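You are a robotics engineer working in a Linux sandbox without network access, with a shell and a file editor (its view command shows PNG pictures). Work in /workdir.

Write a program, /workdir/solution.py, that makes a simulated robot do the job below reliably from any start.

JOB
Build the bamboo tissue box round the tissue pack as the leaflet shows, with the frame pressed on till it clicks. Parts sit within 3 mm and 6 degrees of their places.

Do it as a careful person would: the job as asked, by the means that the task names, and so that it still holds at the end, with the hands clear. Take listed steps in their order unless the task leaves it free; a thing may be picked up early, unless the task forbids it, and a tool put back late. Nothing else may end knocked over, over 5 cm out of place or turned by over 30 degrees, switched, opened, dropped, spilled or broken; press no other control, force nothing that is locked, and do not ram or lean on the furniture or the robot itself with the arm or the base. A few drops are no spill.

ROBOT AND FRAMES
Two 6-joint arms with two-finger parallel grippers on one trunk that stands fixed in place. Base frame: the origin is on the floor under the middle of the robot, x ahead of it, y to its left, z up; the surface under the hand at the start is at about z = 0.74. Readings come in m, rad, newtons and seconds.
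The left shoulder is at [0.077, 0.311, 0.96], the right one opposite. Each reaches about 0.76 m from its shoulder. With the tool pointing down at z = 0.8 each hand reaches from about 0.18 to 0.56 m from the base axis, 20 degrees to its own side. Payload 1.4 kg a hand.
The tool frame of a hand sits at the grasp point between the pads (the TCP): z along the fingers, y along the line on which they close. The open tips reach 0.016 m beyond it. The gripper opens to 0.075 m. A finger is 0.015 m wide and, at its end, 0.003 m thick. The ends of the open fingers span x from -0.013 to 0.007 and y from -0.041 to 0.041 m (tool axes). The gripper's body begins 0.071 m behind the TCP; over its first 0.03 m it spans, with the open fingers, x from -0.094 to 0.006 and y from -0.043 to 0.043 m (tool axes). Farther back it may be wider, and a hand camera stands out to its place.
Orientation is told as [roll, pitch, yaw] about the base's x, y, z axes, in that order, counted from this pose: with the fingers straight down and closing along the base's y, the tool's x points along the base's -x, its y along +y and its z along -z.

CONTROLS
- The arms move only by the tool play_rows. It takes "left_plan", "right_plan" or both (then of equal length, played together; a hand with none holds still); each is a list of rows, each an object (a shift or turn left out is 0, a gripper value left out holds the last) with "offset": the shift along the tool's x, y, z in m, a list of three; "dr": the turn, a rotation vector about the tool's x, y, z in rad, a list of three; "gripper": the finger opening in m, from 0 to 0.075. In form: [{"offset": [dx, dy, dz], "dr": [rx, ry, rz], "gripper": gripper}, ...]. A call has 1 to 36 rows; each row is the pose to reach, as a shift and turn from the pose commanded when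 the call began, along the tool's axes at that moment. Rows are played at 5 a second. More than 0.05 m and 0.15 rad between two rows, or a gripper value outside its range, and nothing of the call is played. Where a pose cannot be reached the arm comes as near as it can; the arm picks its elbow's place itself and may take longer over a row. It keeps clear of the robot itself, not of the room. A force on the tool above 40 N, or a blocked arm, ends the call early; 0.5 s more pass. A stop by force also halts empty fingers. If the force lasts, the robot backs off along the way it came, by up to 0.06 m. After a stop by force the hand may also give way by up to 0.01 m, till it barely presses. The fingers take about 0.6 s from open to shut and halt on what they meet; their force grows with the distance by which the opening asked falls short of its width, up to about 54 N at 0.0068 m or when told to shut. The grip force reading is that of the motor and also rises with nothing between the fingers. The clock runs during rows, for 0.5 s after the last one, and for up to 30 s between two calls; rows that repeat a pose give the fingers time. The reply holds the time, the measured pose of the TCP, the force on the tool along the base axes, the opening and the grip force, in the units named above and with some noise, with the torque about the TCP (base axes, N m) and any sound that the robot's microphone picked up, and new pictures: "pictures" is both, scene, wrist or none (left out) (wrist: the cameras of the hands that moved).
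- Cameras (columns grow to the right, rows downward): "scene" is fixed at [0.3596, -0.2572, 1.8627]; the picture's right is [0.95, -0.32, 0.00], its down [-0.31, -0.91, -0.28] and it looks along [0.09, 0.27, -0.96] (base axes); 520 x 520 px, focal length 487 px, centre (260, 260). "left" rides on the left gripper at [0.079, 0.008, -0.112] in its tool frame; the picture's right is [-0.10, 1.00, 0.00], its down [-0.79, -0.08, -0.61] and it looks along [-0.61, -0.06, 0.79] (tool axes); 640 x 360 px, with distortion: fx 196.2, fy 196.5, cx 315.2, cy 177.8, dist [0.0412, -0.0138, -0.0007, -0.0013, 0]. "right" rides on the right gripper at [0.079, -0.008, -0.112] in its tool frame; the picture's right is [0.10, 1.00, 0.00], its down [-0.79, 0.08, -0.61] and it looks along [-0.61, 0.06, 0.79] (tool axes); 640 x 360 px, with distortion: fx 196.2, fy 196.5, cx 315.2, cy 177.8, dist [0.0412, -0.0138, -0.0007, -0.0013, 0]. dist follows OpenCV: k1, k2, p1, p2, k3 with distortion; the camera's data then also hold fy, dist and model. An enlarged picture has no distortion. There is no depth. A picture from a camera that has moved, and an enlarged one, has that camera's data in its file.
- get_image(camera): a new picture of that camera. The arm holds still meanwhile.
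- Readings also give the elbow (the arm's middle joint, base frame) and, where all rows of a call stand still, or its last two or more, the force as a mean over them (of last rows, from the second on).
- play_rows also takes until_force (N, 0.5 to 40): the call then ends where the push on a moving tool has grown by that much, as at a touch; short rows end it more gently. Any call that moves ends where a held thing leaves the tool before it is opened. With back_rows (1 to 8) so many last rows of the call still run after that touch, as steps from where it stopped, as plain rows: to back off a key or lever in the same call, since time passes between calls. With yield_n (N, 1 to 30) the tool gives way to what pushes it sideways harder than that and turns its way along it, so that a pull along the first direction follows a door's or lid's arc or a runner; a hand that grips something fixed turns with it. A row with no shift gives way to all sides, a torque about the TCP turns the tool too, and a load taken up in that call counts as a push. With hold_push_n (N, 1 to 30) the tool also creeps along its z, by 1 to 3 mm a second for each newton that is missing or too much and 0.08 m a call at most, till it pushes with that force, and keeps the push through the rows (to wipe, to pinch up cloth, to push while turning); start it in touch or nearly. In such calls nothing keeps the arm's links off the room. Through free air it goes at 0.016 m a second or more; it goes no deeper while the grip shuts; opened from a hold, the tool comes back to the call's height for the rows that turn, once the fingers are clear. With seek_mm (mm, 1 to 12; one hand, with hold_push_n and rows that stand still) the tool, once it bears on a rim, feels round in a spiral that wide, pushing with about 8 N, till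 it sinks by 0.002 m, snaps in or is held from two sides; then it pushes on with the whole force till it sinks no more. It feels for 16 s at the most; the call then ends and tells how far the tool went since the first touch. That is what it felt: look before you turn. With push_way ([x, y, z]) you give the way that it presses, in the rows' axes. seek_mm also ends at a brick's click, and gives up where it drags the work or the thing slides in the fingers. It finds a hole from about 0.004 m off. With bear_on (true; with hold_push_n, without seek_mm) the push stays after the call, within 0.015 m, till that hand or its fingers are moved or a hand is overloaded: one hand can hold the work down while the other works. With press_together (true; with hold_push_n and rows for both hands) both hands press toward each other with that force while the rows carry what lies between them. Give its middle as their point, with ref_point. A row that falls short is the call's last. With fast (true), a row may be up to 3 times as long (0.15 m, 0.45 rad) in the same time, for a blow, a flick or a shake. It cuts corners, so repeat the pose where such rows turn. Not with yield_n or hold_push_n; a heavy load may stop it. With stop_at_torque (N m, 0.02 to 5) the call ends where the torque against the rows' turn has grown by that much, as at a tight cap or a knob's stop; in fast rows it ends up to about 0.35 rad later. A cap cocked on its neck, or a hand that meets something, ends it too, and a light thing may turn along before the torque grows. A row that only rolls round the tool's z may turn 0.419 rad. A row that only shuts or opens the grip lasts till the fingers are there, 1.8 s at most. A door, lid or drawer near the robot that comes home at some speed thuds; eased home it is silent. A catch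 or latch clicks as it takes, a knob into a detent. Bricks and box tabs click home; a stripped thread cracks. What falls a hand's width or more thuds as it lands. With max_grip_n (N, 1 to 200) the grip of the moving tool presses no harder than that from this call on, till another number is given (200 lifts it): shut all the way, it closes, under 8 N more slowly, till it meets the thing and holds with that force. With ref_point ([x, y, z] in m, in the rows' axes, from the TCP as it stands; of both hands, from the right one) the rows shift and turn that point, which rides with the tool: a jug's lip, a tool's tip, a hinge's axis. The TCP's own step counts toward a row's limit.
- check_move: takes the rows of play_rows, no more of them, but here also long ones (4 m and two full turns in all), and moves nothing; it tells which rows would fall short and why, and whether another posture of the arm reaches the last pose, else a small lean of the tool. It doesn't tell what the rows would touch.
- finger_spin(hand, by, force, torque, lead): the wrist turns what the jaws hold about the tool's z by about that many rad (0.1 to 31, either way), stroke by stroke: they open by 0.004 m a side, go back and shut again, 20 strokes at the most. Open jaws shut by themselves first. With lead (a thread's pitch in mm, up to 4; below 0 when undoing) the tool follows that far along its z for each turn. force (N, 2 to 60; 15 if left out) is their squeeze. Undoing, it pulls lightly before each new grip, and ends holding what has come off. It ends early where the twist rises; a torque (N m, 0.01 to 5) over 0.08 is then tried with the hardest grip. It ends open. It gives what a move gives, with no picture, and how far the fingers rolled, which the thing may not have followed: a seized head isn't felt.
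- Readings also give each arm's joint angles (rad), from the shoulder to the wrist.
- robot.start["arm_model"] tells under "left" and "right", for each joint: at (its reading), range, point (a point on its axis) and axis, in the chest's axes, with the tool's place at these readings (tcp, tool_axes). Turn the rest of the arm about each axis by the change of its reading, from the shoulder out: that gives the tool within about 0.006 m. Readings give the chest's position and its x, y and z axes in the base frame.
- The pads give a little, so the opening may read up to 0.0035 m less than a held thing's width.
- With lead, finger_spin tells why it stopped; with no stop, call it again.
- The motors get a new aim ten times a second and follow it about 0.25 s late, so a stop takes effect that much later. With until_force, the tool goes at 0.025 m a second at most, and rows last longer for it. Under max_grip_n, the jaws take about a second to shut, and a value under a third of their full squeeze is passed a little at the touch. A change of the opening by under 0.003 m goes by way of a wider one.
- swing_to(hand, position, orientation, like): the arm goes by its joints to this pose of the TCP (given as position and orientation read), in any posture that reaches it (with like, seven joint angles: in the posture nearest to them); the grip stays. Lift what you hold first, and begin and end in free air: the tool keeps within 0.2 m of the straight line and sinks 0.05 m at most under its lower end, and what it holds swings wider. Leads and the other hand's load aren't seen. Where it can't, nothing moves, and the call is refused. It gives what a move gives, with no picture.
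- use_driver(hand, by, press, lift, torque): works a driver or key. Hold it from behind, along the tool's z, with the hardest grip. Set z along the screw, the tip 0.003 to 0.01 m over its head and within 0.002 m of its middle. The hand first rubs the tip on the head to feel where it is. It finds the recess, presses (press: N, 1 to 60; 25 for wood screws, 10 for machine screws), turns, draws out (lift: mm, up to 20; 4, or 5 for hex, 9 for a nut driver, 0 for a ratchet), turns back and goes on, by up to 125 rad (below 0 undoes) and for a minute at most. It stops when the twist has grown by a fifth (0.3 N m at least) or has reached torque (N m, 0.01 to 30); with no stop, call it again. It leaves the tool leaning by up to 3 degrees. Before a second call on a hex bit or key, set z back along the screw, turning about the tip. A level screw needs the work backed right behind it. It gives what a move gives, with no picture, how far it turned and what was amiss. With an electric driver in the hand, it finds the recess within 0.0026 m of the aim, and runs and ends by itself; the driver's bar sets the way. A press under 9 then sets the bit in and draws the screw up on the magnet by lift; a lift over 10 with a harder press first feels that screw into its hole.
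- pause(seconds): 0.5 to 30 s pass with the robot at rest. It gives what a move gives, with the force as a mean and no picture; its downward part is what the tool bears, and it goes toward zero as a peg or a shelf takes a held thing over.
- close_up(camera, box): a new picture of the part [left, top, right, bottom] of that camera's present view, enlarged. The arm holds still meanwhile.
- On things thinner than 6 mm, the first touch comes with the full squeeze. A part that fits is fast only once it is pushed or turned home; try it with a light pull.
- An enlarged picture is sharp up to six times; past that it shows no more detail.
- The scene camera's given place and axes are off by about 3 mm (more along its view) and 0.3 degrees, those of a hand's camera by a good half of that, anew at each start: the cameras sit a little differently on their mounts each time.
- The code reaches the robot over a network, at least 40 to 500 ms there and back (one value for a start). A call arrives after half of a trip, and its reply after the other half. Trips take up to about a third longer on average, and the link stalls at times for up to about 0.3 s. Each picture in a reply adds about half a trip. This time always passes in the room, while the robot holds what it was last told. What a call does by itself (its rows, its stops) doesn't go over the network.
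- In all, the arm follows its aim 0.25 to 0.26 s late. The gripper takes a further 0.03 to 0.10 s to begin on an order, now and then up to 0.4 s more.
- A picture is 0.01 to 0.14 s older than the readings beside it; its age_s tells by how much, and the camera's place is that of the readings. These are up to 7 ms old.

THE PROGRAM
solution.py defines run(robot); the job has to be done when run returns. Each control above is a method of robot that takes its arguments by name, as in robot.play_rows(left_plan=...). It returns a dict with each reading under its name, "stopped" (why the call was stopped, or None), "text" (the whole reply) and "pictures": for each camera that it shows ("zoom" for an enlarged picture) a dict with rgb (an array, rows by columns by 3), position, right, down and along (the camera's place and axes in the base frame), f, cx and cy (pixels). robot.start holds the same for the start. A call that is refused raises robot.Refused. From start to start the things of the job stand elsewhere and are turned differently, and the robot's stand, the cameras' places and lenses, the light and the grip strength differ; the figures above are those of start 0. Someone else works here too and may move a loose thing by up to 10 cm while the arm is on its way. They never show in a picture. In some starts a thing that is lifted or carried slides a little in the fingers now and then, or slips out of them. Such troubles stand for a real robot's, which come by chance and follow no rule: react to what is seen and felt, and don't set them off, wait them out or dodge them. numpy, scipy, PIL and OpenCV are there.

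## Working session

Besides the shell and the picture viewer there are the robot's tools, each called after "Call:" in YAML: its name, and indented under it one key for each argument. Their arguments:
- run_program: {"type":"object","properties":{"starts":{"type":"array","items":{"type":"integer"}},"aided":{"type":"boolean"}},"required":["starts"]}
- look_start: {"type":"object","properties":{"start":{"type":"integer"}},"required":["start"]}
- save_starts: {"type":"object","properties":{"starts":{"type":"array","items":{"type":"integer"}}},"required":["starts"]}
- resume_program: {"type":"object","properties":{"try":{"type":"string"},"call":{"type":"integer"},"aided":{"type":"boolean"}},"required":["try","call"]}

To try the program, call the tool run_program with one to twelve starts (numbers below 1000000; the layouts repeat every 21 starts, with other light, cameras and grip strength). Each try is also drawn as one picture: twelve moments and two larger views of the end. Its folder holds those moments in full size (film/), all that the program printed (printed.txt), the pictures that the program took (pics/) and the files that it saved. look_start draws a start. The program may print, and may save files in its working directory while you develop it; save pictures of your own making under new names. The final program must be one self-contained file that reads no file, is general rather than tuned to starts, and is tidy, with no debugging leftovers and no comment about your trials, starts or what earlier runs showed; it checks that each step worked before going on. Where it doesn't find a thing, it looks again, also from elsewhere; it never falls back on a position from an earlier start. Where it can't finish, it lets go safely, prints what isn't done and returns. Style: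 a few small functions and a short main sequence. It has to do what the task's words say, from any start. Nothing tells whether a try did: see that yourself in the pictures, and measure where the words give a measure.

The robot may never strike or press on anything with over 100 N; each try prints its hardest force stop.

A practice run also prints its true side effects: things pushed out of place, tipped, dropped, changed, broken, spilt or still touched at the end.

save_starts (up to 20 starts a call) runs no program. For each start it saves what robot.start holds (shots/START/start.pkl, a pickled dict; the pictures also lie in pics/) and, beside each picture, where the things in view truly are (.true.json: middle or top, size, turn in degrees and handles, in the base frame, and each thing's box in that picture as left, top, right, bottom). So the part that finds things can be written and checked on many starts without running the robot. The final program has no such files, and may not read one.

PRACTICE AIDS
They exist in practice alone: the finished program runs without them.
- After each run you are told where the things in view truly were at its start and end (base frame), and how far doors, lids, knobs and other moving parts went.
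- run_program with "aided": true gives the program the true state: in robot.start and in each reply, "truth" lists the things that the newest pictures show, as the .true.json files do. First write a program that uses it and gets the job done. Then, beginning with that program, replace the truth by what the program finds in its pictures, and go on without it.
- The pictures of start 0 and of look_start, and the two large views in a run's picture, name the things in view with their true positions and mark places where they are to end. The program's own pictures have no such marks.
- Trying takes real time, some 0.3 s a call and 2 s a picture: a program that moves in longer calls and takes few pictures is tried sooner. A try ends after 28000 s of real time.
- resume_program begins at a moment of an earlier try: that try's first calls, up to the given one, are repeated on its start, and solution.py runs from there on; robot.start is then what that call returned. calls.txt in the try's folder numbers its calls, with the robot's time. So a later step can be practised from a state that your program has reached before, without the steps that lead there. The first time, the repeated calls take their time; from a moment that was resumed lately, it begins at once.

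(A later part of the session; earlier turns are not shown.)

```bash
cd /workdir && wc -l src/*.py && cat src/f_plan.py
```

```text
   134 src/a_kin.py
   224 src/b_shapes.py
   258 src/c_vision.py
   380 src/d_bench.py
   341 src/e_arm.py
   261 src/f_plan.py
   252 src/g_steps.py
   259 src/h_build.py
    19 src/z_run.py
  2128 total


# ---------------------------------------------------------------- planning grasps and moves

Grasp = namedtuple("Grasp", "tool width gap cost lying", defaults=[False])
Move = namedtuple("Move", "arm grasp place cost")
Pull = namedtuple("Pull", "arm tool stroke")

# For each hold: quarter turns, offset across the part, width there, opening, height of the tips, slides along it, cost.
HOLDS = {
    "board": [((0,), 0, 72, 75, 16, (0, 10, 20), 0)],
    "pack": [((0,), 0, 58, 71, 22, (0, 17, 34), 0)],
    "post": [((0, 1), 0, 20, 34, 48, (0,), 0)],
    "plate": [((0,), 0, 56, 66, 1.5, (0, 15, 30), 0), ((0, 2), 21, 14, 30, 1.5, (0,), 0.2)],
    "short": [((0,), 0, 4, 16, 61, (0, 12, 24), 0)],
    "long": [((0,), 0, 4, 16, 61, (0, 18, 36), 0)],
    "frame": [((0, 2), 49.5, 21, 36, 1.5, (0, 16, 32), 0), ((1, 3), 64.5, 21, 36, 1.5, (0, 18), 0.2)],
    "lid": [((0, 2), 30, 32, 48, 7.5, (0,), 0), ((1, 3), 45, 32, 50, 7.5, (0,), 0.5)],
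    "rack": [((0, 2), 72.9, 14.2, 17.1, 13.5, (0, 24, 48), 0)],
    "stand": [((0,), 0, 50, 66, 6, (0, 55, 100), 0)],
}
TILTS = (0, 0.2, 0.4, 0.55, 0.7, 0.8, 0.95, -0.2, -0.4)
HOOKS = ((0, 0), (0.3, 0), (0.55, 0), (0.75, 0), (0.6, 1.57), (0.6, -1.57), (0.8, 1.57), (0.8, -1.57), (0.92, 1.57),
         (0.92, -1.57), (1.02, 1.4), (1.02, -1.4), (1.1, 1.3), (1.1, -1.3))
HOLDERS = {"post": "stand", "short": "rack", "long": "rack"}
WORK_AREA = np.array([(0.19, -0.58), (0.9, 0.58)])
HANDIEST = np.array([0.3, 0.0])
EASY = 0.7


def on_tips(point, tool, tips=blades(0.0)):
    """The tool, turned as it is, with the lowest edge of its shut fingers, or of other tips, at this point."""
    tips = tips @ tool[:3, :3].T
    lowest = tips[tips[:, 2] < tips[:, 2].min() + 0.0005]
    return pose(point - np.r_[lowest[:, :2].mean(axis=0), lowest[:, 2].min()], tool[:3, :3])


@functools.cache
def grasps(kind):
    """The ways to hold a part, in its own frame."""
    out = []
    for quarters, offset, width, gap, height, slides, cost in HOLDS[kind]:
        for quarter, slide, flip, tilt in itertools.product(quarters, {s * d for d in slides for s in (-1, 1)}, (0, 1), TILTS):
            tool = tool_at((0, 0, 0), flip * math.pi, tilt)
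            tool = shifted(pose((0, 0, on_tips(np.zeros(3), tool)[2, 3]), tool[:3, :3]), np.array([slide, offset, height]) / 1000)
            tool = shifted(tool, -tool[:3, 2] * (1, 1, 0) * (0.002 if kind == "post" else 0.009))
            out.append(Grasp(flat(0, 0, 0, quarter * math.pi / 2) @ tool, width / 1000, gap / 1000, cost + tilt ** 2 + abs(slide) / 80))
    return out


@functools.cache
def lying_grasps():
    """The ways to hold a post that lies on its side; those that slant toward its peg can stand it up."""
    lying, turns = pose(Z * 0.01, rot(Y * math.pi / 2)), itertools.product((0, math.pi), (0.8, 0.7, 0.55, 0.3, 0, -0.4, -0.5))
    tools = [on_tips(np.array([0.042, 0, 0.003]), tool_at((0, 0, 0), yaw, tilt)) for yaw, tilt in turns]
    return [Grasp(inv(turned(lying, quarter)) @ tool, 0.02, 0.036, 0.6 + 0.15 * tool[2, 2], True) for quarter in range(4) for tool in tools]


def free_spot(kind, at, relief):
    points = apply(at, hull_points(kind))
    points[:, 2] = TABLE + 0.006
    return relief.clears(points, wide=True) and ((points[:, :2] > WORK_AREA[0]) & (points[:, :2] < WORK_AREA[1])).all()


def accessible(arm, kind, at, grasp, relief):
    """Whether the arm can bring the part down to this pose from above, or take it up from there."""
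    tool, cargo = at @ grasp.tool, apply(inv(grasp.tool), hull_points(kind))
    if not arm.fits(tool, grasp.gap, relief):
        return False
    way = arm.way_up(tool, cargo)
    if way is None:
        return False
    for lower, upper in zip(way, way[1:]):
        drawn_in = np.abs(upper - tool)[:2, 3].max() > 1e-6
        if drawn_in and not all(relief.clears(apply(t, cargo), wide=True) and arm.fits(t, grasp.gap, relief) for t in (lower, upper)):
            return False
    return True


def catches(body, way):
    """Points behind those top edges of a part by which it can be drawn this way, each with its distance from the edge."""
    edges = body.shape.edges
    edges = edges[(np.abs(edges[:, [5, 8]]).max(axis=1) < 0.01) & (edges[:, 11] > 0.5) & (edges[:, 2] > 0.005)][::2]
    points, normals = apply(body.pose, edges[:, :3]), edges[:, 6:9] @ body.pose[:3, :3].T
    askew = np.abs(np.cross(points - body.pose[:3, 3], way)[:, 2]) / 0.03 + 8 * (1 + normals @ way)
    return [(points[k] + normals[k] * back - Z * depth, back) for k in np.argsort(askew)[:(askew < 1.3).sum()]
            for back, depth in ((0.008, 0.006), (0.014, 0.006), (0.019, 0.005))]


def distance(point, *hands):
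    """How far a point lies from the shoulder of this hand, or else from the nearer one."""
    return min(norm(point[:2] - SHOULDER[hand][:2]) for hand in hands or SHOULDER)


def tightness(room):
    return 2.5 * max(0.0, 0.25 - room) if room > 0.035 else math.inf


class Planner:
    """Chooses arms, grasps and places from what the bench holds."""

    def __init__(self, bench, arms):
        self.bench, self.arms, self.site = bench, arms, flat(*HANDIEST, TABLE, math.pi / 4)

    def choose_site(self):
        """Finds the handiest place for the box that the stand and the rack leave free."""
        relief = Relief(self.bench.all(*HOLDERS.values()))
        relief.wide = grown(relief.wide, 0.02)
        shifts = sorted(itertools.product(np.arange(0, 0.13, 0.01), np.arange(-0.14, 0.15, 0.01)), key=norm)
        sites = (flat(*(HANDIEST + shift), TABLE, math.pi / 4) for shift in shifts)
        self.site = next((at for at in sites if free_spot("board", at, relief)), self.site)

    def on_site(self, body):
        relief = Relief([body])
        relief.wide = grown(relief.wide, 0.012)
        return not free_spot("board", self.site, relief)

    def relief(self, body):
        return Relief(self.bench.without(*self.bench.group(body), *(arm.load for arm in self.arms)))

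    def ranked(self, kind, at):
        """Each arm's grasps that are within its reach at this pose, the easiest first."""
        options = lying_grasps() if kind == "post" and not upright(at) else grasps(kind)
        moves = [Move(arm, grasp, at, grasp.cost + tightness(arm.room(at @ grasp.tool))) for arm in self.arms for grasp in options]
        return sorted((move for move in moves if move.cost < math.inf), key=lambda move: move.cost)

    def takes(self, kind, at, relief):
        return (move for move in self.ranked(kind, at) if accessible(move.arm, kind, at, move.grasp, relief))

    def holds(self, body):
        """The grasp in which a part is held, or else those in which it can be taken."""
        held = [Move(arm, arm.grasp, None, 0.0) for arm in self.arms if arm.load is body]
        return held or list(self.takes(body.kind, body.pose, self.relief(body)))

    def carry(self, body, places, takes):
        """The easiest way to bring a part to one of these places in one grasp, or None."""
        relief = self.relief(body)
        moves = [take._replace(place=at, cost=take.cost + tightness(take.arm.room(at @ take.grasp.tool))) for take in takes for at in places]
        moves = sorted((move for move in moves if move.cost < math.inf), key=lambda move: move.cost)
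        return next((move for move in moves if accessible(move.arm, body.kind, move.place, move.grasp, relief)), None)

    def spots(self, body):
        """Free places in a part's holder, or on the table if it has none."""
        if body.kind not in HOLDERS:
            return self.table_spots(body)
        holder, others = self.bench.all(HOLDERS[body.kind])[0], self.bench.without(body)
        homes = [part.pose for part in as_packed(holder.kind, holder.pose)[1:]]
        homes = [at for at in homes if all(norm(at[:3, 3] - other.pose[:3, 3]) > 0.015 for other in others)]
        return [turned(at, quarter) for at in homes for quarter in range(0, 4, 1 if body.kind == "post" else 2)]

    def table_spots(self, body):
        """Free places on the table for a part, or for a post on its side, those that are handy for an arm first."""
        relief = Relief(self.bench.without(body))
        attitude = inv(levelled(body.pose)) @ landed("post", body.pose, Z, []) if body.kind == "post" else np.eye(4)
        relief.wide = grown(relief.wide, 0.016)
        grid = itertools.product(np.arange(0.26, 0.56, 0.04), np.arange(-0.48, 0.5, 0.04), np.arange(12) * math.pi / 6)
        spots = [flat(x, y, TABLE, yaw) @ attitude for x, y, yaw in grid if norm(self.site[:2, 3] - (x, y)) > 0.21]
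        spots = [at for at in spots if free_spot(body.kind, at, relief)]
        return sorted(spots, key=lambda at: abs(distance(at[:3, 3]) - 0.38) + 0.3 * norm(at[:3, 3] - body.pose[:3, 3]))

    def stage(self, body, places, limit, takes):
        """A move to a free spot from which the part can go on to one of these places at less than the given cost."""
        relief = self.relief(body)
        finals = [move for at in places for move in self.ranked(body.kind, at)
                  if move.cost < limit and accessible(move.arm, body.kind, at, move.grasp, relief)]
        for spot in self.spots(body)[:400] if takes and finals else ():
            onward = (m for m in finals if m.cost + tightness(m.arm.room(spot @ m.grasp.tool)) < limit)
            move = self.carry(body, [spot], takes[:12])
            if move and any(accessible(m.arm, body.kind, spot, m.grasp, relief) for m in onward):
                return move
        return None

    def stand_up(self, post):
        """A move that brings a post from the bare table into its stand, else one that lays it where that can be done; or None."""
        takes, holes, relief = self.holds(post), self.spots(post), self.relief(post)
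        turns = filter(None, (self.carry(post, [spot], takes) for spot in self.table_spots(post)[:400]))
        turns = (move for move in turns if self.carry(post, holes, [t for t in self.takes("post", move.place, relief) if t.cost < EASY]))
        level = all(arm.load is not post for arm in self.arms) and free_spot("post", post.pose, relief)
        return level and self.carry(post, holes, takes) or next(turns, None)

    def slides(self, body, bearings=range(75, 300, 15)):
        """Shifts over the table that meet nothing, as a rule toward the robot or sideways."""
        relief = self.relief(body)
        for way in (rot(Z * math.radians(bearing)) @ X for bearing in bearings):
            shifts = (way * length for length in np.arange(0.015, 0.25, 0.015))
            yield from itertools.takewhile(lambda shift: free_spot(body.kind, shifted(body.pose, shift), relief), shifts)

    def nearer(self, body):
        """Shifts of a part's holder that bring the part within reach, short ones to easy grasps first."""
        group = self.bench.group(body.base)
        options = [(shift, self.ranked(body.kind, shifted(body.pose, shift))[:8]) for shift in self.slides(body.base)]
        for shift, moves in sorted((pair for pair in options if pair[1]), key=lambda pair: pair[1][0].cost + 5 * norm(pair[0])):
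            relief = Relief(self.bench.without(*group) + [Body(b.kind, shifted(b.pose, shift)) for b in group if b is not body])
            if any(accessible(move.arm, body.kind, move.place, move.grasp, relief) for move in moves):
                yield shift

    def freeing(self, body, holder):
        """Shifts of a holder that make room to grasp a part beside it, short ones first."""
        group = self.bench.group(holder)
        for shift in sorted(self.slides(holder, range(0, 360, 30)), key=lambda shift: abs(norm(shift) - 0.035))[:30]:
            relief = Relief(self.bench.without(body, *group) + moved_to(group, shifted(holder.pose, 0.7 * shift)))
            if any(self.takes(body.kind, body.pose, relief)):
                yield shift

    def handier(self, body, places):
        """Shifts of a part's holder after which the part is easily carried to one of these places."""
        for shift in itertools.islice(self.nearer(body), 40):
            move = self.carry(body, places, self.ranked(body.kind, shifted(body.pose, shift))[:8])
            if move and move.cost < 0.7 * EASY:
                yield shift

    def hook(self, body, stroke, laden):
        """A way to catch an edge of a part and draw it along, with shut fingers or what a laden arm holds; or None."""
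        own, others, points = Relief([body]), self.relief(body), catches(body, stroke / norm(stroke))
        tips = apply(laden.grip, laden.load.shape.edges[:, :3]) if laden else blades(0.0)
        arms = [arm for arm in ([laden] if laden else self.arms) if distance(body.pose[:3, 3], arm.hand) < distance(body.pose[:3, 3]) + 0.08]
        for (pitch, roll), arm, (point, back) in itertools.product(HOOKS, arms, points):
            out = body.pose[:3, 3] - SHOULDER[arm.hand]
            tool = on_tips(point, tool_at((0, 0, 0), math.atan2(out[1], out[0]), pitch) @ flat(0, 0, 0, roll), tips)
            whole = stroke * (1 + back / norm(stroke))
            path = [shifted(tool, whole * share) for share in np.linspace(0, 1, 6)]
            if (all(arm.room(t) > 0.03 for t in path) and own.clears(apply(tool, tips)) and arm.way_up(tool, tips)
                    and all(arm.fits(t, 0.0, others) and others.clears(apply(t, tips)) for t in path)):
                return Pull(arm, tool, whole)
        return None

    def pull(self, body, laden=None):
        """A stroke that takes a part well along a free way to where it is easily grasped, with the hand upright if it can be."""
        relief = self.relief(body)
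        grid = np.array(list(itertools.product(np.arange(-0.3, 0.05, 0.02), np.arange(-0.22, 0.23, 0.02), [0])))
        grid = grid[[free_spot(body.kind, shifted(body.pose, shift), relief) for shift in grid]]
        takes = (next(self.takes(body.kind, shifted(body.pose, shift), relief), None) for shift in grid)
        costs, steps = np.array([take.cost if take else math.inf for take in takes]), norm(grid - grid[:, None], axis=2)
        for _ in range(25):
            costs = np.where(steps < 0.03, costs + 5 * steps, math.inf).min(axis=1, initial=math.inf)

        def left(shift):
            hops = norm(grid - shift, axis=1)
            return (costs + 5 * hops)[hops < 0.025].min(initial=10 + 5 * distance(body.pose[:3, 3] + shift))

        strokes = [shift for shift in self.slides(body) if norm(shift) < 0.095 and left(shift) < left(np.zeros(3)) - 0.04]
        pulls = ((stroke, self.hook(body, stroke, laden)) for stroke in sorted(strokes, key=left))
        pulls = itertools.islice(((left(stroke) + 4 * pull.tool[2, 2], pull) for stroke, pull in pulls if pull), 5)
        return min(pulls, key=lambda pair: pair[0], default=(0, None))[1]

    def remote(self, body):
        """Whether a part lies so far off that bare fingers would hardly catch it."""
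        if distance(body.pose[:3, 3]) < 0.68 or self.holds(body):
            return False
        pull = self.pull(body)
        return pull is None or -pull.tool[2, 2] < math.cos(0.85)

    def tow(self, holder, shifts):
        """A move that slides a stand or a rack by the first of these shifts that an arm can manage, or None."""
        takes, relief = list(self.takes(holder.kind, holder.pose, Relief(self.bench.without(holder)))), self.relief(holder)
        for shift in shifts if takes else ():
            way = between(holder.pose, shifted(holder.pose, shift), 0.02)
            move = self.carry(holder, way[-1:], takes)
            if move and all(move.arm.fits(at @ move.grasp.tool, move.grasp.gap, relief) for at in way):
                return move
        return None
```

```bash
cd /workdir && cat src/h_build.py && cat src/z_run.py && cat dev/mock.py
```

```text
# ---------------------------------------------------------------- the leaflet's steps

# For each kind of part, in the leaflet's order: its places on the board, each with the poses that fill it.
PLACES = {
    "pack": [[flat(0, 0, 0.016, k * math.pi) for k in (0, 1)]],
    "post": [[flat(x / 1000, y / 1000, 0.016, k * math.pi / 2)] for k, (x, y) in enumerate(CORNERS)],
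    "plate": [[flat(0, 0, 0.066, k * math.pi) for k in (0, 1)]],
    "short": [[flat(x, 0, 0.016, k * math.pi / 2) for k in (1, 3)] for x in (-0.064, 0.064)],
    "long": [[flat(0, y, 0.016, k * math.pi) for k in (0, 1)] for y in (-0.049, 0.049)],
    "frame": [[flat(0, 0, 0.091, k * math.pi) for k in (0, 1)]],
    "lid": [[flat(0, 0, 0.097, k * math.pi) for k in (0, 1)]],
}
RAILS = ((0, 0.0495), (0, -0.0495), (0.0645, 0), (-0.0645, 0))
LOOKOUTS = ((0.28, -0.05), (0.42, 0.1), (0.54, 0.4))


class Builder:
    def __init__(self, robot):
        self.robot, self.bench, self.overhead = robot, Bench(), Overhead(robot)
        self.arms = [Arm(robot, self.bench, hand) for hand in SIDE]
        self.planner = Planner(self.bench, self.arms)
        self.homes, self.lost = {}, []

    @property
    def board(self):
        return self.bench.all("board")[0]

    @property
    def loads(self):
        return [arm.load for arm in self.arms if arm.load]

    def use(self, arm):
        for other in self.arms:
            if other is not arm and not other.parked:
                other.park()
        return arm

    def cameras(self):
        """The cameras in the order in which they are tried, each once the arms are placed for it."""
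        for place in ("back", "aside"):
            for arm in self.arms:
                arm.park(place)
            yield self.overhead
        for arm, (x, tilt) in itertools.product([arm for arm in self.arms if not arm.load], LOOKOUTS):
            self.calibrate(arm)
            self.use(arm).travel(above(arm, tool_at((x, 0.22 * SIDE[arm.hand], TABLE), tilt=tilt), 0.24))
            yield arm

    def find_fallen(self, body):
        """Looks for a fallen part where it is thought to be, in the seats that it may have dropped into, then anywhere."""
        others, quarters = self.bench.without(body), range(4 if body.kind == "post" else 1)
        seats = [turned(at, k) for at in self.open_places(body.kind) for k in quarters]
        homes = self.planner.spots(body) if body.kind in HOLDERS else []
        guesses = ([body.pose], seats, homes, askew(body, seats + homes) if body.kind == "post" else [])
        return (any(find_at(self.overhead, body, poses, others) for poses in guesses if poses)
                or body.kind not in PANELS and find_anywhere(self.overhead, body, others))

    def take_stock(self):
        fallen = [body for body in self.bench.bodies if body.fallen]
        missing = [kind for kind in LOOSE if not any(body.base or body in self.loads + fallen for body in self.bench.all(kind))]
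        for camera in self.cameras():
            missing = self.bench.survey(camera, missing)
            if camera is self.overhead:
                fallen = [body for body in fallen if not self.find_fallen(body)]
                missing += [body.kind for body in fallen if body.kind in LOOSE]
                fallen = self.lost = [body for body in fallen if body.kind not in LOOSE]
            print("SURVEY missing", missing, [body.kind for body in fallen])  # DEBUG
            if not missing and not (fallen and camera is self.overhead):
                return
        unknown = [kind for kind in missing if not self.bench.all(kind)]
        if unknown:
            raise Trouble("not found: " + ", ".join(unknown))

    def calibrate(self, arm):
        if len(arm.shots) < 3:
            self.use(arm).calibrate()

    def find_kit(self):
        if not self.bench.bodies:
            self.take_stock()
        for arm in self.arms:
            self.calibrate(arm)

    def put_aside(self, move):
        body = self.use(move.arm).load
        if body.kind in HOLDERS and upright(move.place):
            seat(move.arm, move.place, self.bench.all(HOLDERS[body.kind])[0])
        else:
            set_down(move.arm, move.place)

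    def take(self, body, move):
        if self.use(move.arm).load is not body:
            pick(body, move)

    def slide(self, holder, shifts):
        """Tows a stand or a rack by the first of these shifts that an arm can manage; tells whether there was one."""
        move = self.planner.tow(holder, shifts)
        if move:
            print("TOW", holder.kind, move.arm.hand, mm(gap_between(move.place, holder.pose))[:2])  # DEBUG
            self.homes.setdefault(holder, holder.pose)
            self.use(move.arm)
            tow(holder, move)
        return move is not None

    def draw_near(self, body):
        """Drags a part that is out of reach, or tows its holder."""
        if body.base and self.slide(body.base, self.planner.nearer(body)):
            return
        pull = None if body.kind in HOLDERS else self.planner.pull(body)
        if pull is None:
            raise Trouble(f"no hand can get at the {body.kind}")
        print("PULL", pull.arm.hand, pull.stroke * 1000, round(math.acos(min(1, -pull.tool[2, 2])), 2))  # DEBUG
        self.use(pull.arm)
        drag(body, pull)

    def rake(self, arm, body):
        """Draws a part nearer with the post that an arm holds, if that arm can."""
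        pull = self.planner.pull(body, arm)
        print("RAKE", body.kind, pull and (pull.stroke * 1000, round(math.acos(min(1, -pull.tool[2, 2])), 2)))  # DEBUG
        if pull:
            drag(body, pull)

    def stand_up(self, body):
        """Takes a lying post a step toward its stand, or tows the stand off if the fingers have no room."""
        move, stand = self.planner.stand_up(body) if body.kind == "post" else None, self.bench.all("stand")[0]
        if move:
            print("STANDUP", move.arm.hand, round(float(move.cost), 2), upright(move.place), round(float((body.pose @ move.grasp.tool)[2, 2]), 2))  # DEBUG
            self.take(body, move)
            self.put_aside(move)
        elif body.kind != "post" or self.planner.holds(body) or not self.slide(stand, self.planner.freeing(body, stand)):
            raise Trouble(f"the {body.kind} has fallen over and cannot be set up")

    def fetch(self, body, places):
        """Gets a part into a hand, held so that it can go to one of the places."""
        for _ in range(12):
            takes = self.planner.holds(body)
            if takes[0].grasp.lying if takes else not upright(body.pose):
                self.stand_up(body)
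                continue
            move = self.planner.carry(body, places(), takes)
            if move and body in self.loads:
                return move
            easy, racked = move and move.cost < EASY, body.base and body.kind in PANELS
            if racked and not easy and self.slide(body.base, self.planner.handier(body, places())):
                continue
            staged = None if easy or move and racked else self.planner.stage(body, places(), 0.5 * move.cost if move else 2 * EASY, takes)
            print("PLAN", body.kind, *[m and (m.arm.hand, round(float(m.cost), 2), m.grasp.tool[:3, 3] * 1000, round(math.acos(min(1, -m.grasp.tool[2, 2])), 2)) for m in (move, staged)])  # DEBUG
            if staged or move:
                self.take(body, staged or move)
                if staged:
                    self.put_aside(staged)
            elif takes and takes[0].cost < EASY:
                break
            else:
                self.draw_near(body)
        raise Trouble(f"no grasp brings the {body.kind} to its place")

    def clear_site(self):
        self.planner.choose_site()
        for body in self.bench.all("pack", "plate", "frame", "lid"):
            if body in self.loads or body.fallen and body.pose[2, 3] > TABLE + 0.005 or self.planner.on_site(body):
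                places = [self.planner.site @ at for at in PLACES[body.kind][0]]
                move = self.planner.stage(body, places, EASY, self.planner.holds(body))
                if move is None:
                    raise Trouble(f"no spot is free for the {body.kind}")
                print("CLEAR", body.kind, move.place[:2, 3])  # DEBUG
                self.take(body, move)
                self.put_aside(move)

    def lay_board(self):
        if self.board not in self.loads:
            self.clear_site()
        self.put_aside(self.fetch(self.board, lambda: [turned(self.planner.site, k) for k in (0, 2)]))

    def open_places(self, kind):
        filled = [inv(self.board.pose) @ body.pose for body in self.bench.all(kind) if body.base is self.board]
        return [self.board.pose @ at for place in PLACES.get(kind, ()) for at in place
                if all(norm(at[:3, 3] - other[:3, 3]) > 0.02 for other in filled)]

    def ease(self, body):
        """Ranks parts: one in a hand or out of its holder goes first, or last if it has not been found or cannot be grasped."""
        takes = [] if body in self.lost else self.planner.holds(body)
        if not body.base:
            return -2 if body in self.loads else -1 if takes else math.inf
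        move = self.planner.carry(body, self.open_places(body.kind), takes)
        return move.cost if move else 99

    def fell_home(self, body):
        """Whether a fallen part has dropped into one of its places, as seen from near."""
        at = min(self.open_places(body.kind), key=lambda at: norm(gap_between(body.pose, at) / SETTLED))
        takes, place = self.planner.holds(body), inv(self.board.pose) @ at
        if takes and norm(gap_between(body.pose, at) / SETTLED) < 8:
            hover(self.use(takes[0].arm), body, takes[0].grasp.tool, takes[0].grasp.gap)
            print("HOME?", body.kind, mm(gap_between(body.pose, self.board.pose @ place)))  # DEBUG
            if in_place(body, self.board.pose @ place):
                body.pose, body.base, body.fallen = self.board.pose @ place, self.board, False
        return body.base is self.board

    def fit(self, kind):
        """Fits one more part of a kind, the easiest one."""
        print("=====", kind)  # DEBUG
        body = min((body for body in self.bench.all(kind) if body.base is not self.board), key=self.ease)
        if body.fallen and self.fell_home(body):
            return
        move = self.fetch(body, lambda: self.open_places(kind))
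        for part in self.bench.all("plate", "frame", "lid") if kind == "post" else ():
            if self.planner.remote(part):
                self.rake(self.use(move.arm), part)
        move.arm.heard = ""
        seat(self.use(move.arm), move.place, self.board)

    def click_frame(self):
        """Presses on the frame's rails in turn unless it has been heard to click."""
        frame = self.bench.all("frame")[0]
        place = min(PLACES["frame"][0], key=lambda at: norm(gap_between(self.board.pose @ at, frame.pose)))
        for x, y in RAILS + ((None, None),):
            if any(sound in arm.heard for arm in self.arms for sound in ("snap", "click")):
                break
            if x is None:
                print("The frame has been pressed all round, but no click was heard.")
                break
            holds = [on_tips(np.array([x, y, 0.012]), tool_at((0, 0, 0), k * math.pi / 2)) for k in range(4)]
            arm, hold = max(itertools.product(self.arms, holds), key=lambda pair: pair[0].room(frame.pose @ pair[1]))
            print("PRESS", x, y)  # DEBUG
            press(self.use(arm), frame, hold)
        frame.pose = self.board.pose @ place

    def put_back_holders(self):
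        for holder, home in 3 * list(self.homes.items()):
            shift = home[:3, 3] - holder.pose[:3, 3]
            if norm(shift) > 0.02 and not self.slide(holder, (shift * share for share in (1, 0.9, 0.8, 0.7, 0.6))):
                raise Trouble(f"the {holder.kind} cannot be pushed back")

    def attempt(self, step):
        """Does a step; after trouble it takes stock and tries again."""
        troubles = []
        while len(troubles) < 7 and not any(troubles.count(trouble) > 3 for trouble in troubles):
            try:
                if troubles:
                    self.take_stock()
                return step()
            except (Trouble, self.robot.Refused) as trouble:
                print("TROUBLE", trouble)  # DEBUG
                troubles.append(str(trouble))
        raise Trouble(troubles[-1])

    def withdraw(self):
        """Puts down what is still in a hand and takes both hands clear."""
        for body in self.loads:
            takes = self.planner.holds(body)
            move = next(filter(None, (self.planner.carry(body, [spot], takes) for spot in self.planner.spots(body))), None)
            with contextlib.suppress(Trouble):
                if move:
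                    self.put_aside(move)
            if body in self.loads:
                let_go(takes[0].arm)
        self.use(None)


def run(robot):
    builder = Builder(robot)
    steps = [("find the kit", builder.find_kit), ("lay the floor board", builder.lay_board)]
    steps += [(f"fit the {kind}" if len(places) == 1 else f"fit {kind} {k + 1} of {len(places)}", functools.partial(builder.fit, kind))
              for kind, places in PLACES.items() for k in range(len(places))]
    steps.insert(-1, ("press the frame home", builder.click_frame))
    try:
        while steps:
            builder.attempt(steps[0][1])
            del steps[0]
    except Trouble as trouble:
        print(f"Stopped, as {trouble}. Not done: {', '.join(name for name, _ in steps)}.")
    for step in (builder.withdraw, builder.put_back_holders, builder.withdraw):
        try:
            builder.attempt(step)
        except Trouble as trouble:
            print(f"Not tidied up, as {trouble}.")
# kinematic dry run of the whole sequence (no vision, no physics)
__name__='x'
exec(open('dev/t_plan.py').read())
exec(compile(open('src/z_run.py').read(),'z_run','exec'))
import builtins,traceback
def mm(t): return np.r_[t[:3]*1000,np.degrees(t[3:])].round(0)
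LOG=[]
def print(*a):
    s=' '.join(str(x) for x in a)
    if not s.startswith((' ','SEATED','SURVEY','=====')): LOG.append(s)
class Mock:
    class Refused(Exception): pass
    def __init__(s,i):
        s.start=pickle.load(open(f'shots/{i}/start.pkl','rb')); s.T={h:read_pose(s.start,h) for h in SIDE}; s.g={h:.075 for h in SIDE}; s.t=0; s.width=0; s.lowest=9
    def reply(s):
        r={'stopped':None,'text':'heard: snap'}
        for h in SIDE:
            r[h+'_position']=s.T[h][:3,3]; r[h+'_orientation']=Rotation.from_matrix(s.T[h][:3,:3]@DOWN).as_euler('xyz'); r[h+'_finger_gap']=s.g[h]; r[h+'_force']=[0,0,0]
        return r
    def play_rows(s,left_plan=None,right_plan=None,**k):
        h='left' if left_plan else 'right'; rows=left_plan or right_plan; s.t+=.2*len(rows)+.7
        prev=np.eye(4)
        for r in rows:
            T=pose(r['offset'],rot(r['dr'])); g=gap_between(T,prev); assert norm(g[:3])<=.05 and norm(g[3:])<=.15,g; prev=T
            if 'gripper' in r: s.g[h]=r['gripper'] or (s.width if 'max_grip_n' in k else 0)
        s.T[h]=s.T[h]@T
        return s.reply()
    def swing_to(s,hand,position,orientation): s.T[hand]=pose(position,Rotation.from_euler('xyz',orientation).as_matrix()@DOWN); return s.reply()
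    def pause(s,seconds): return s.reply()
def look(self,*f,**k): self.shots.append(0); self.robot.t+=2; return True
Arm.look=look; Arm.find_fingers=lambda s:True
def check_grooves(a,p): pass
_grip=grip
def grip(arm,body,grasp): arm.robot.width=grasp.width-.001; _grip(arm,body,grasp)
def survey(self,camera,kinds):
    if not self.bodies:
        self.bodies=setup(LAYOUT)[0].bodies
        if SEED:
            rng=np.random.default_rng(SEED*100+LAYOUT)
            for k in LOOSE:
                b=self.all(k)[0]; r=Relief(self.without(*self.group(b)))
                for _ in range(20):
                    a=rng.uniform(0,6.3); at=shifted(b.pose,rng.uniform(.03,.1)*np.array([math.cos(a),math.sin(a),0]))@flat(0,0,0,rng.normal()*.2)
                    if free_spot(k,at,r) and at[0,3]<.77: break
                else: continue
                if rng.random()<.35: LOG.append(f'moved {k} {b.pose[:2,3]} -> {at[:2,3]}'); self.shift(b,at)
    return []
Bench.survey=survey
SEED=int(os.environ.get('SEED',0))
PITCH={0:(-2.6,-.9),1:(1.7,.4),2:(0,.4),3:(-2.7,-3.1),4:(-1.7,-2.3),5:(-1.7,-3.9),6:(-1.1,.5),7:(-5.9,-2.4),8:(-.6,.2),9:(-1.4,1.3),11:(-1.6,1.3),12:(2.4,2),13:(-1,-1.2),14:(-2.3,3),15:(-4.4,-1.5),16:(3.7,-1.1),17:(2.4,-.3),18:(2.7,1.4),19:(2.1,-3.3)}
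_init=Arm.__init__
def init(self,robot,bench,hand):
    _init(self,robot,bench,hand); e=np.zeros(18); p=PITCH.get(LAYOUT,(-3,-3))[hand=='right']
    if os.environ.get('PITCH'): p=float(os.environ['PITCH'])
    e[3]=math.radians(p); e[6]=.23*e[3]; self.set_errors(e)
Arm.__init__=init
for LAYOUT in map(int,sys.argv[1:]):
    LOG.clear(); t=time.time(); m=Mock(LAYOUT)
    try: run(m)
    except Exception: LOG.append(traceback.format_exc())
    out=[]
    for l in LOG:
        l=re.sub(r"array\(\[[^\]]*\]\), ",'',l) if (re:=__import__('re')) else l
        l=l.replace("PLAN ","").replace(" None","-").replace("'left', ","L").replace("'right', ","R")
        if re.match(r'\w+ \([LR]0\.[0-4]\d?, [\d.]+\)-$',l): continue
        out.append(l)
    builtins.print(f'## {LAYOUT} robot {m.t:.0f}s cpu {time.time()-t:.0f}s:',' | '.join(out),flush=True)
```

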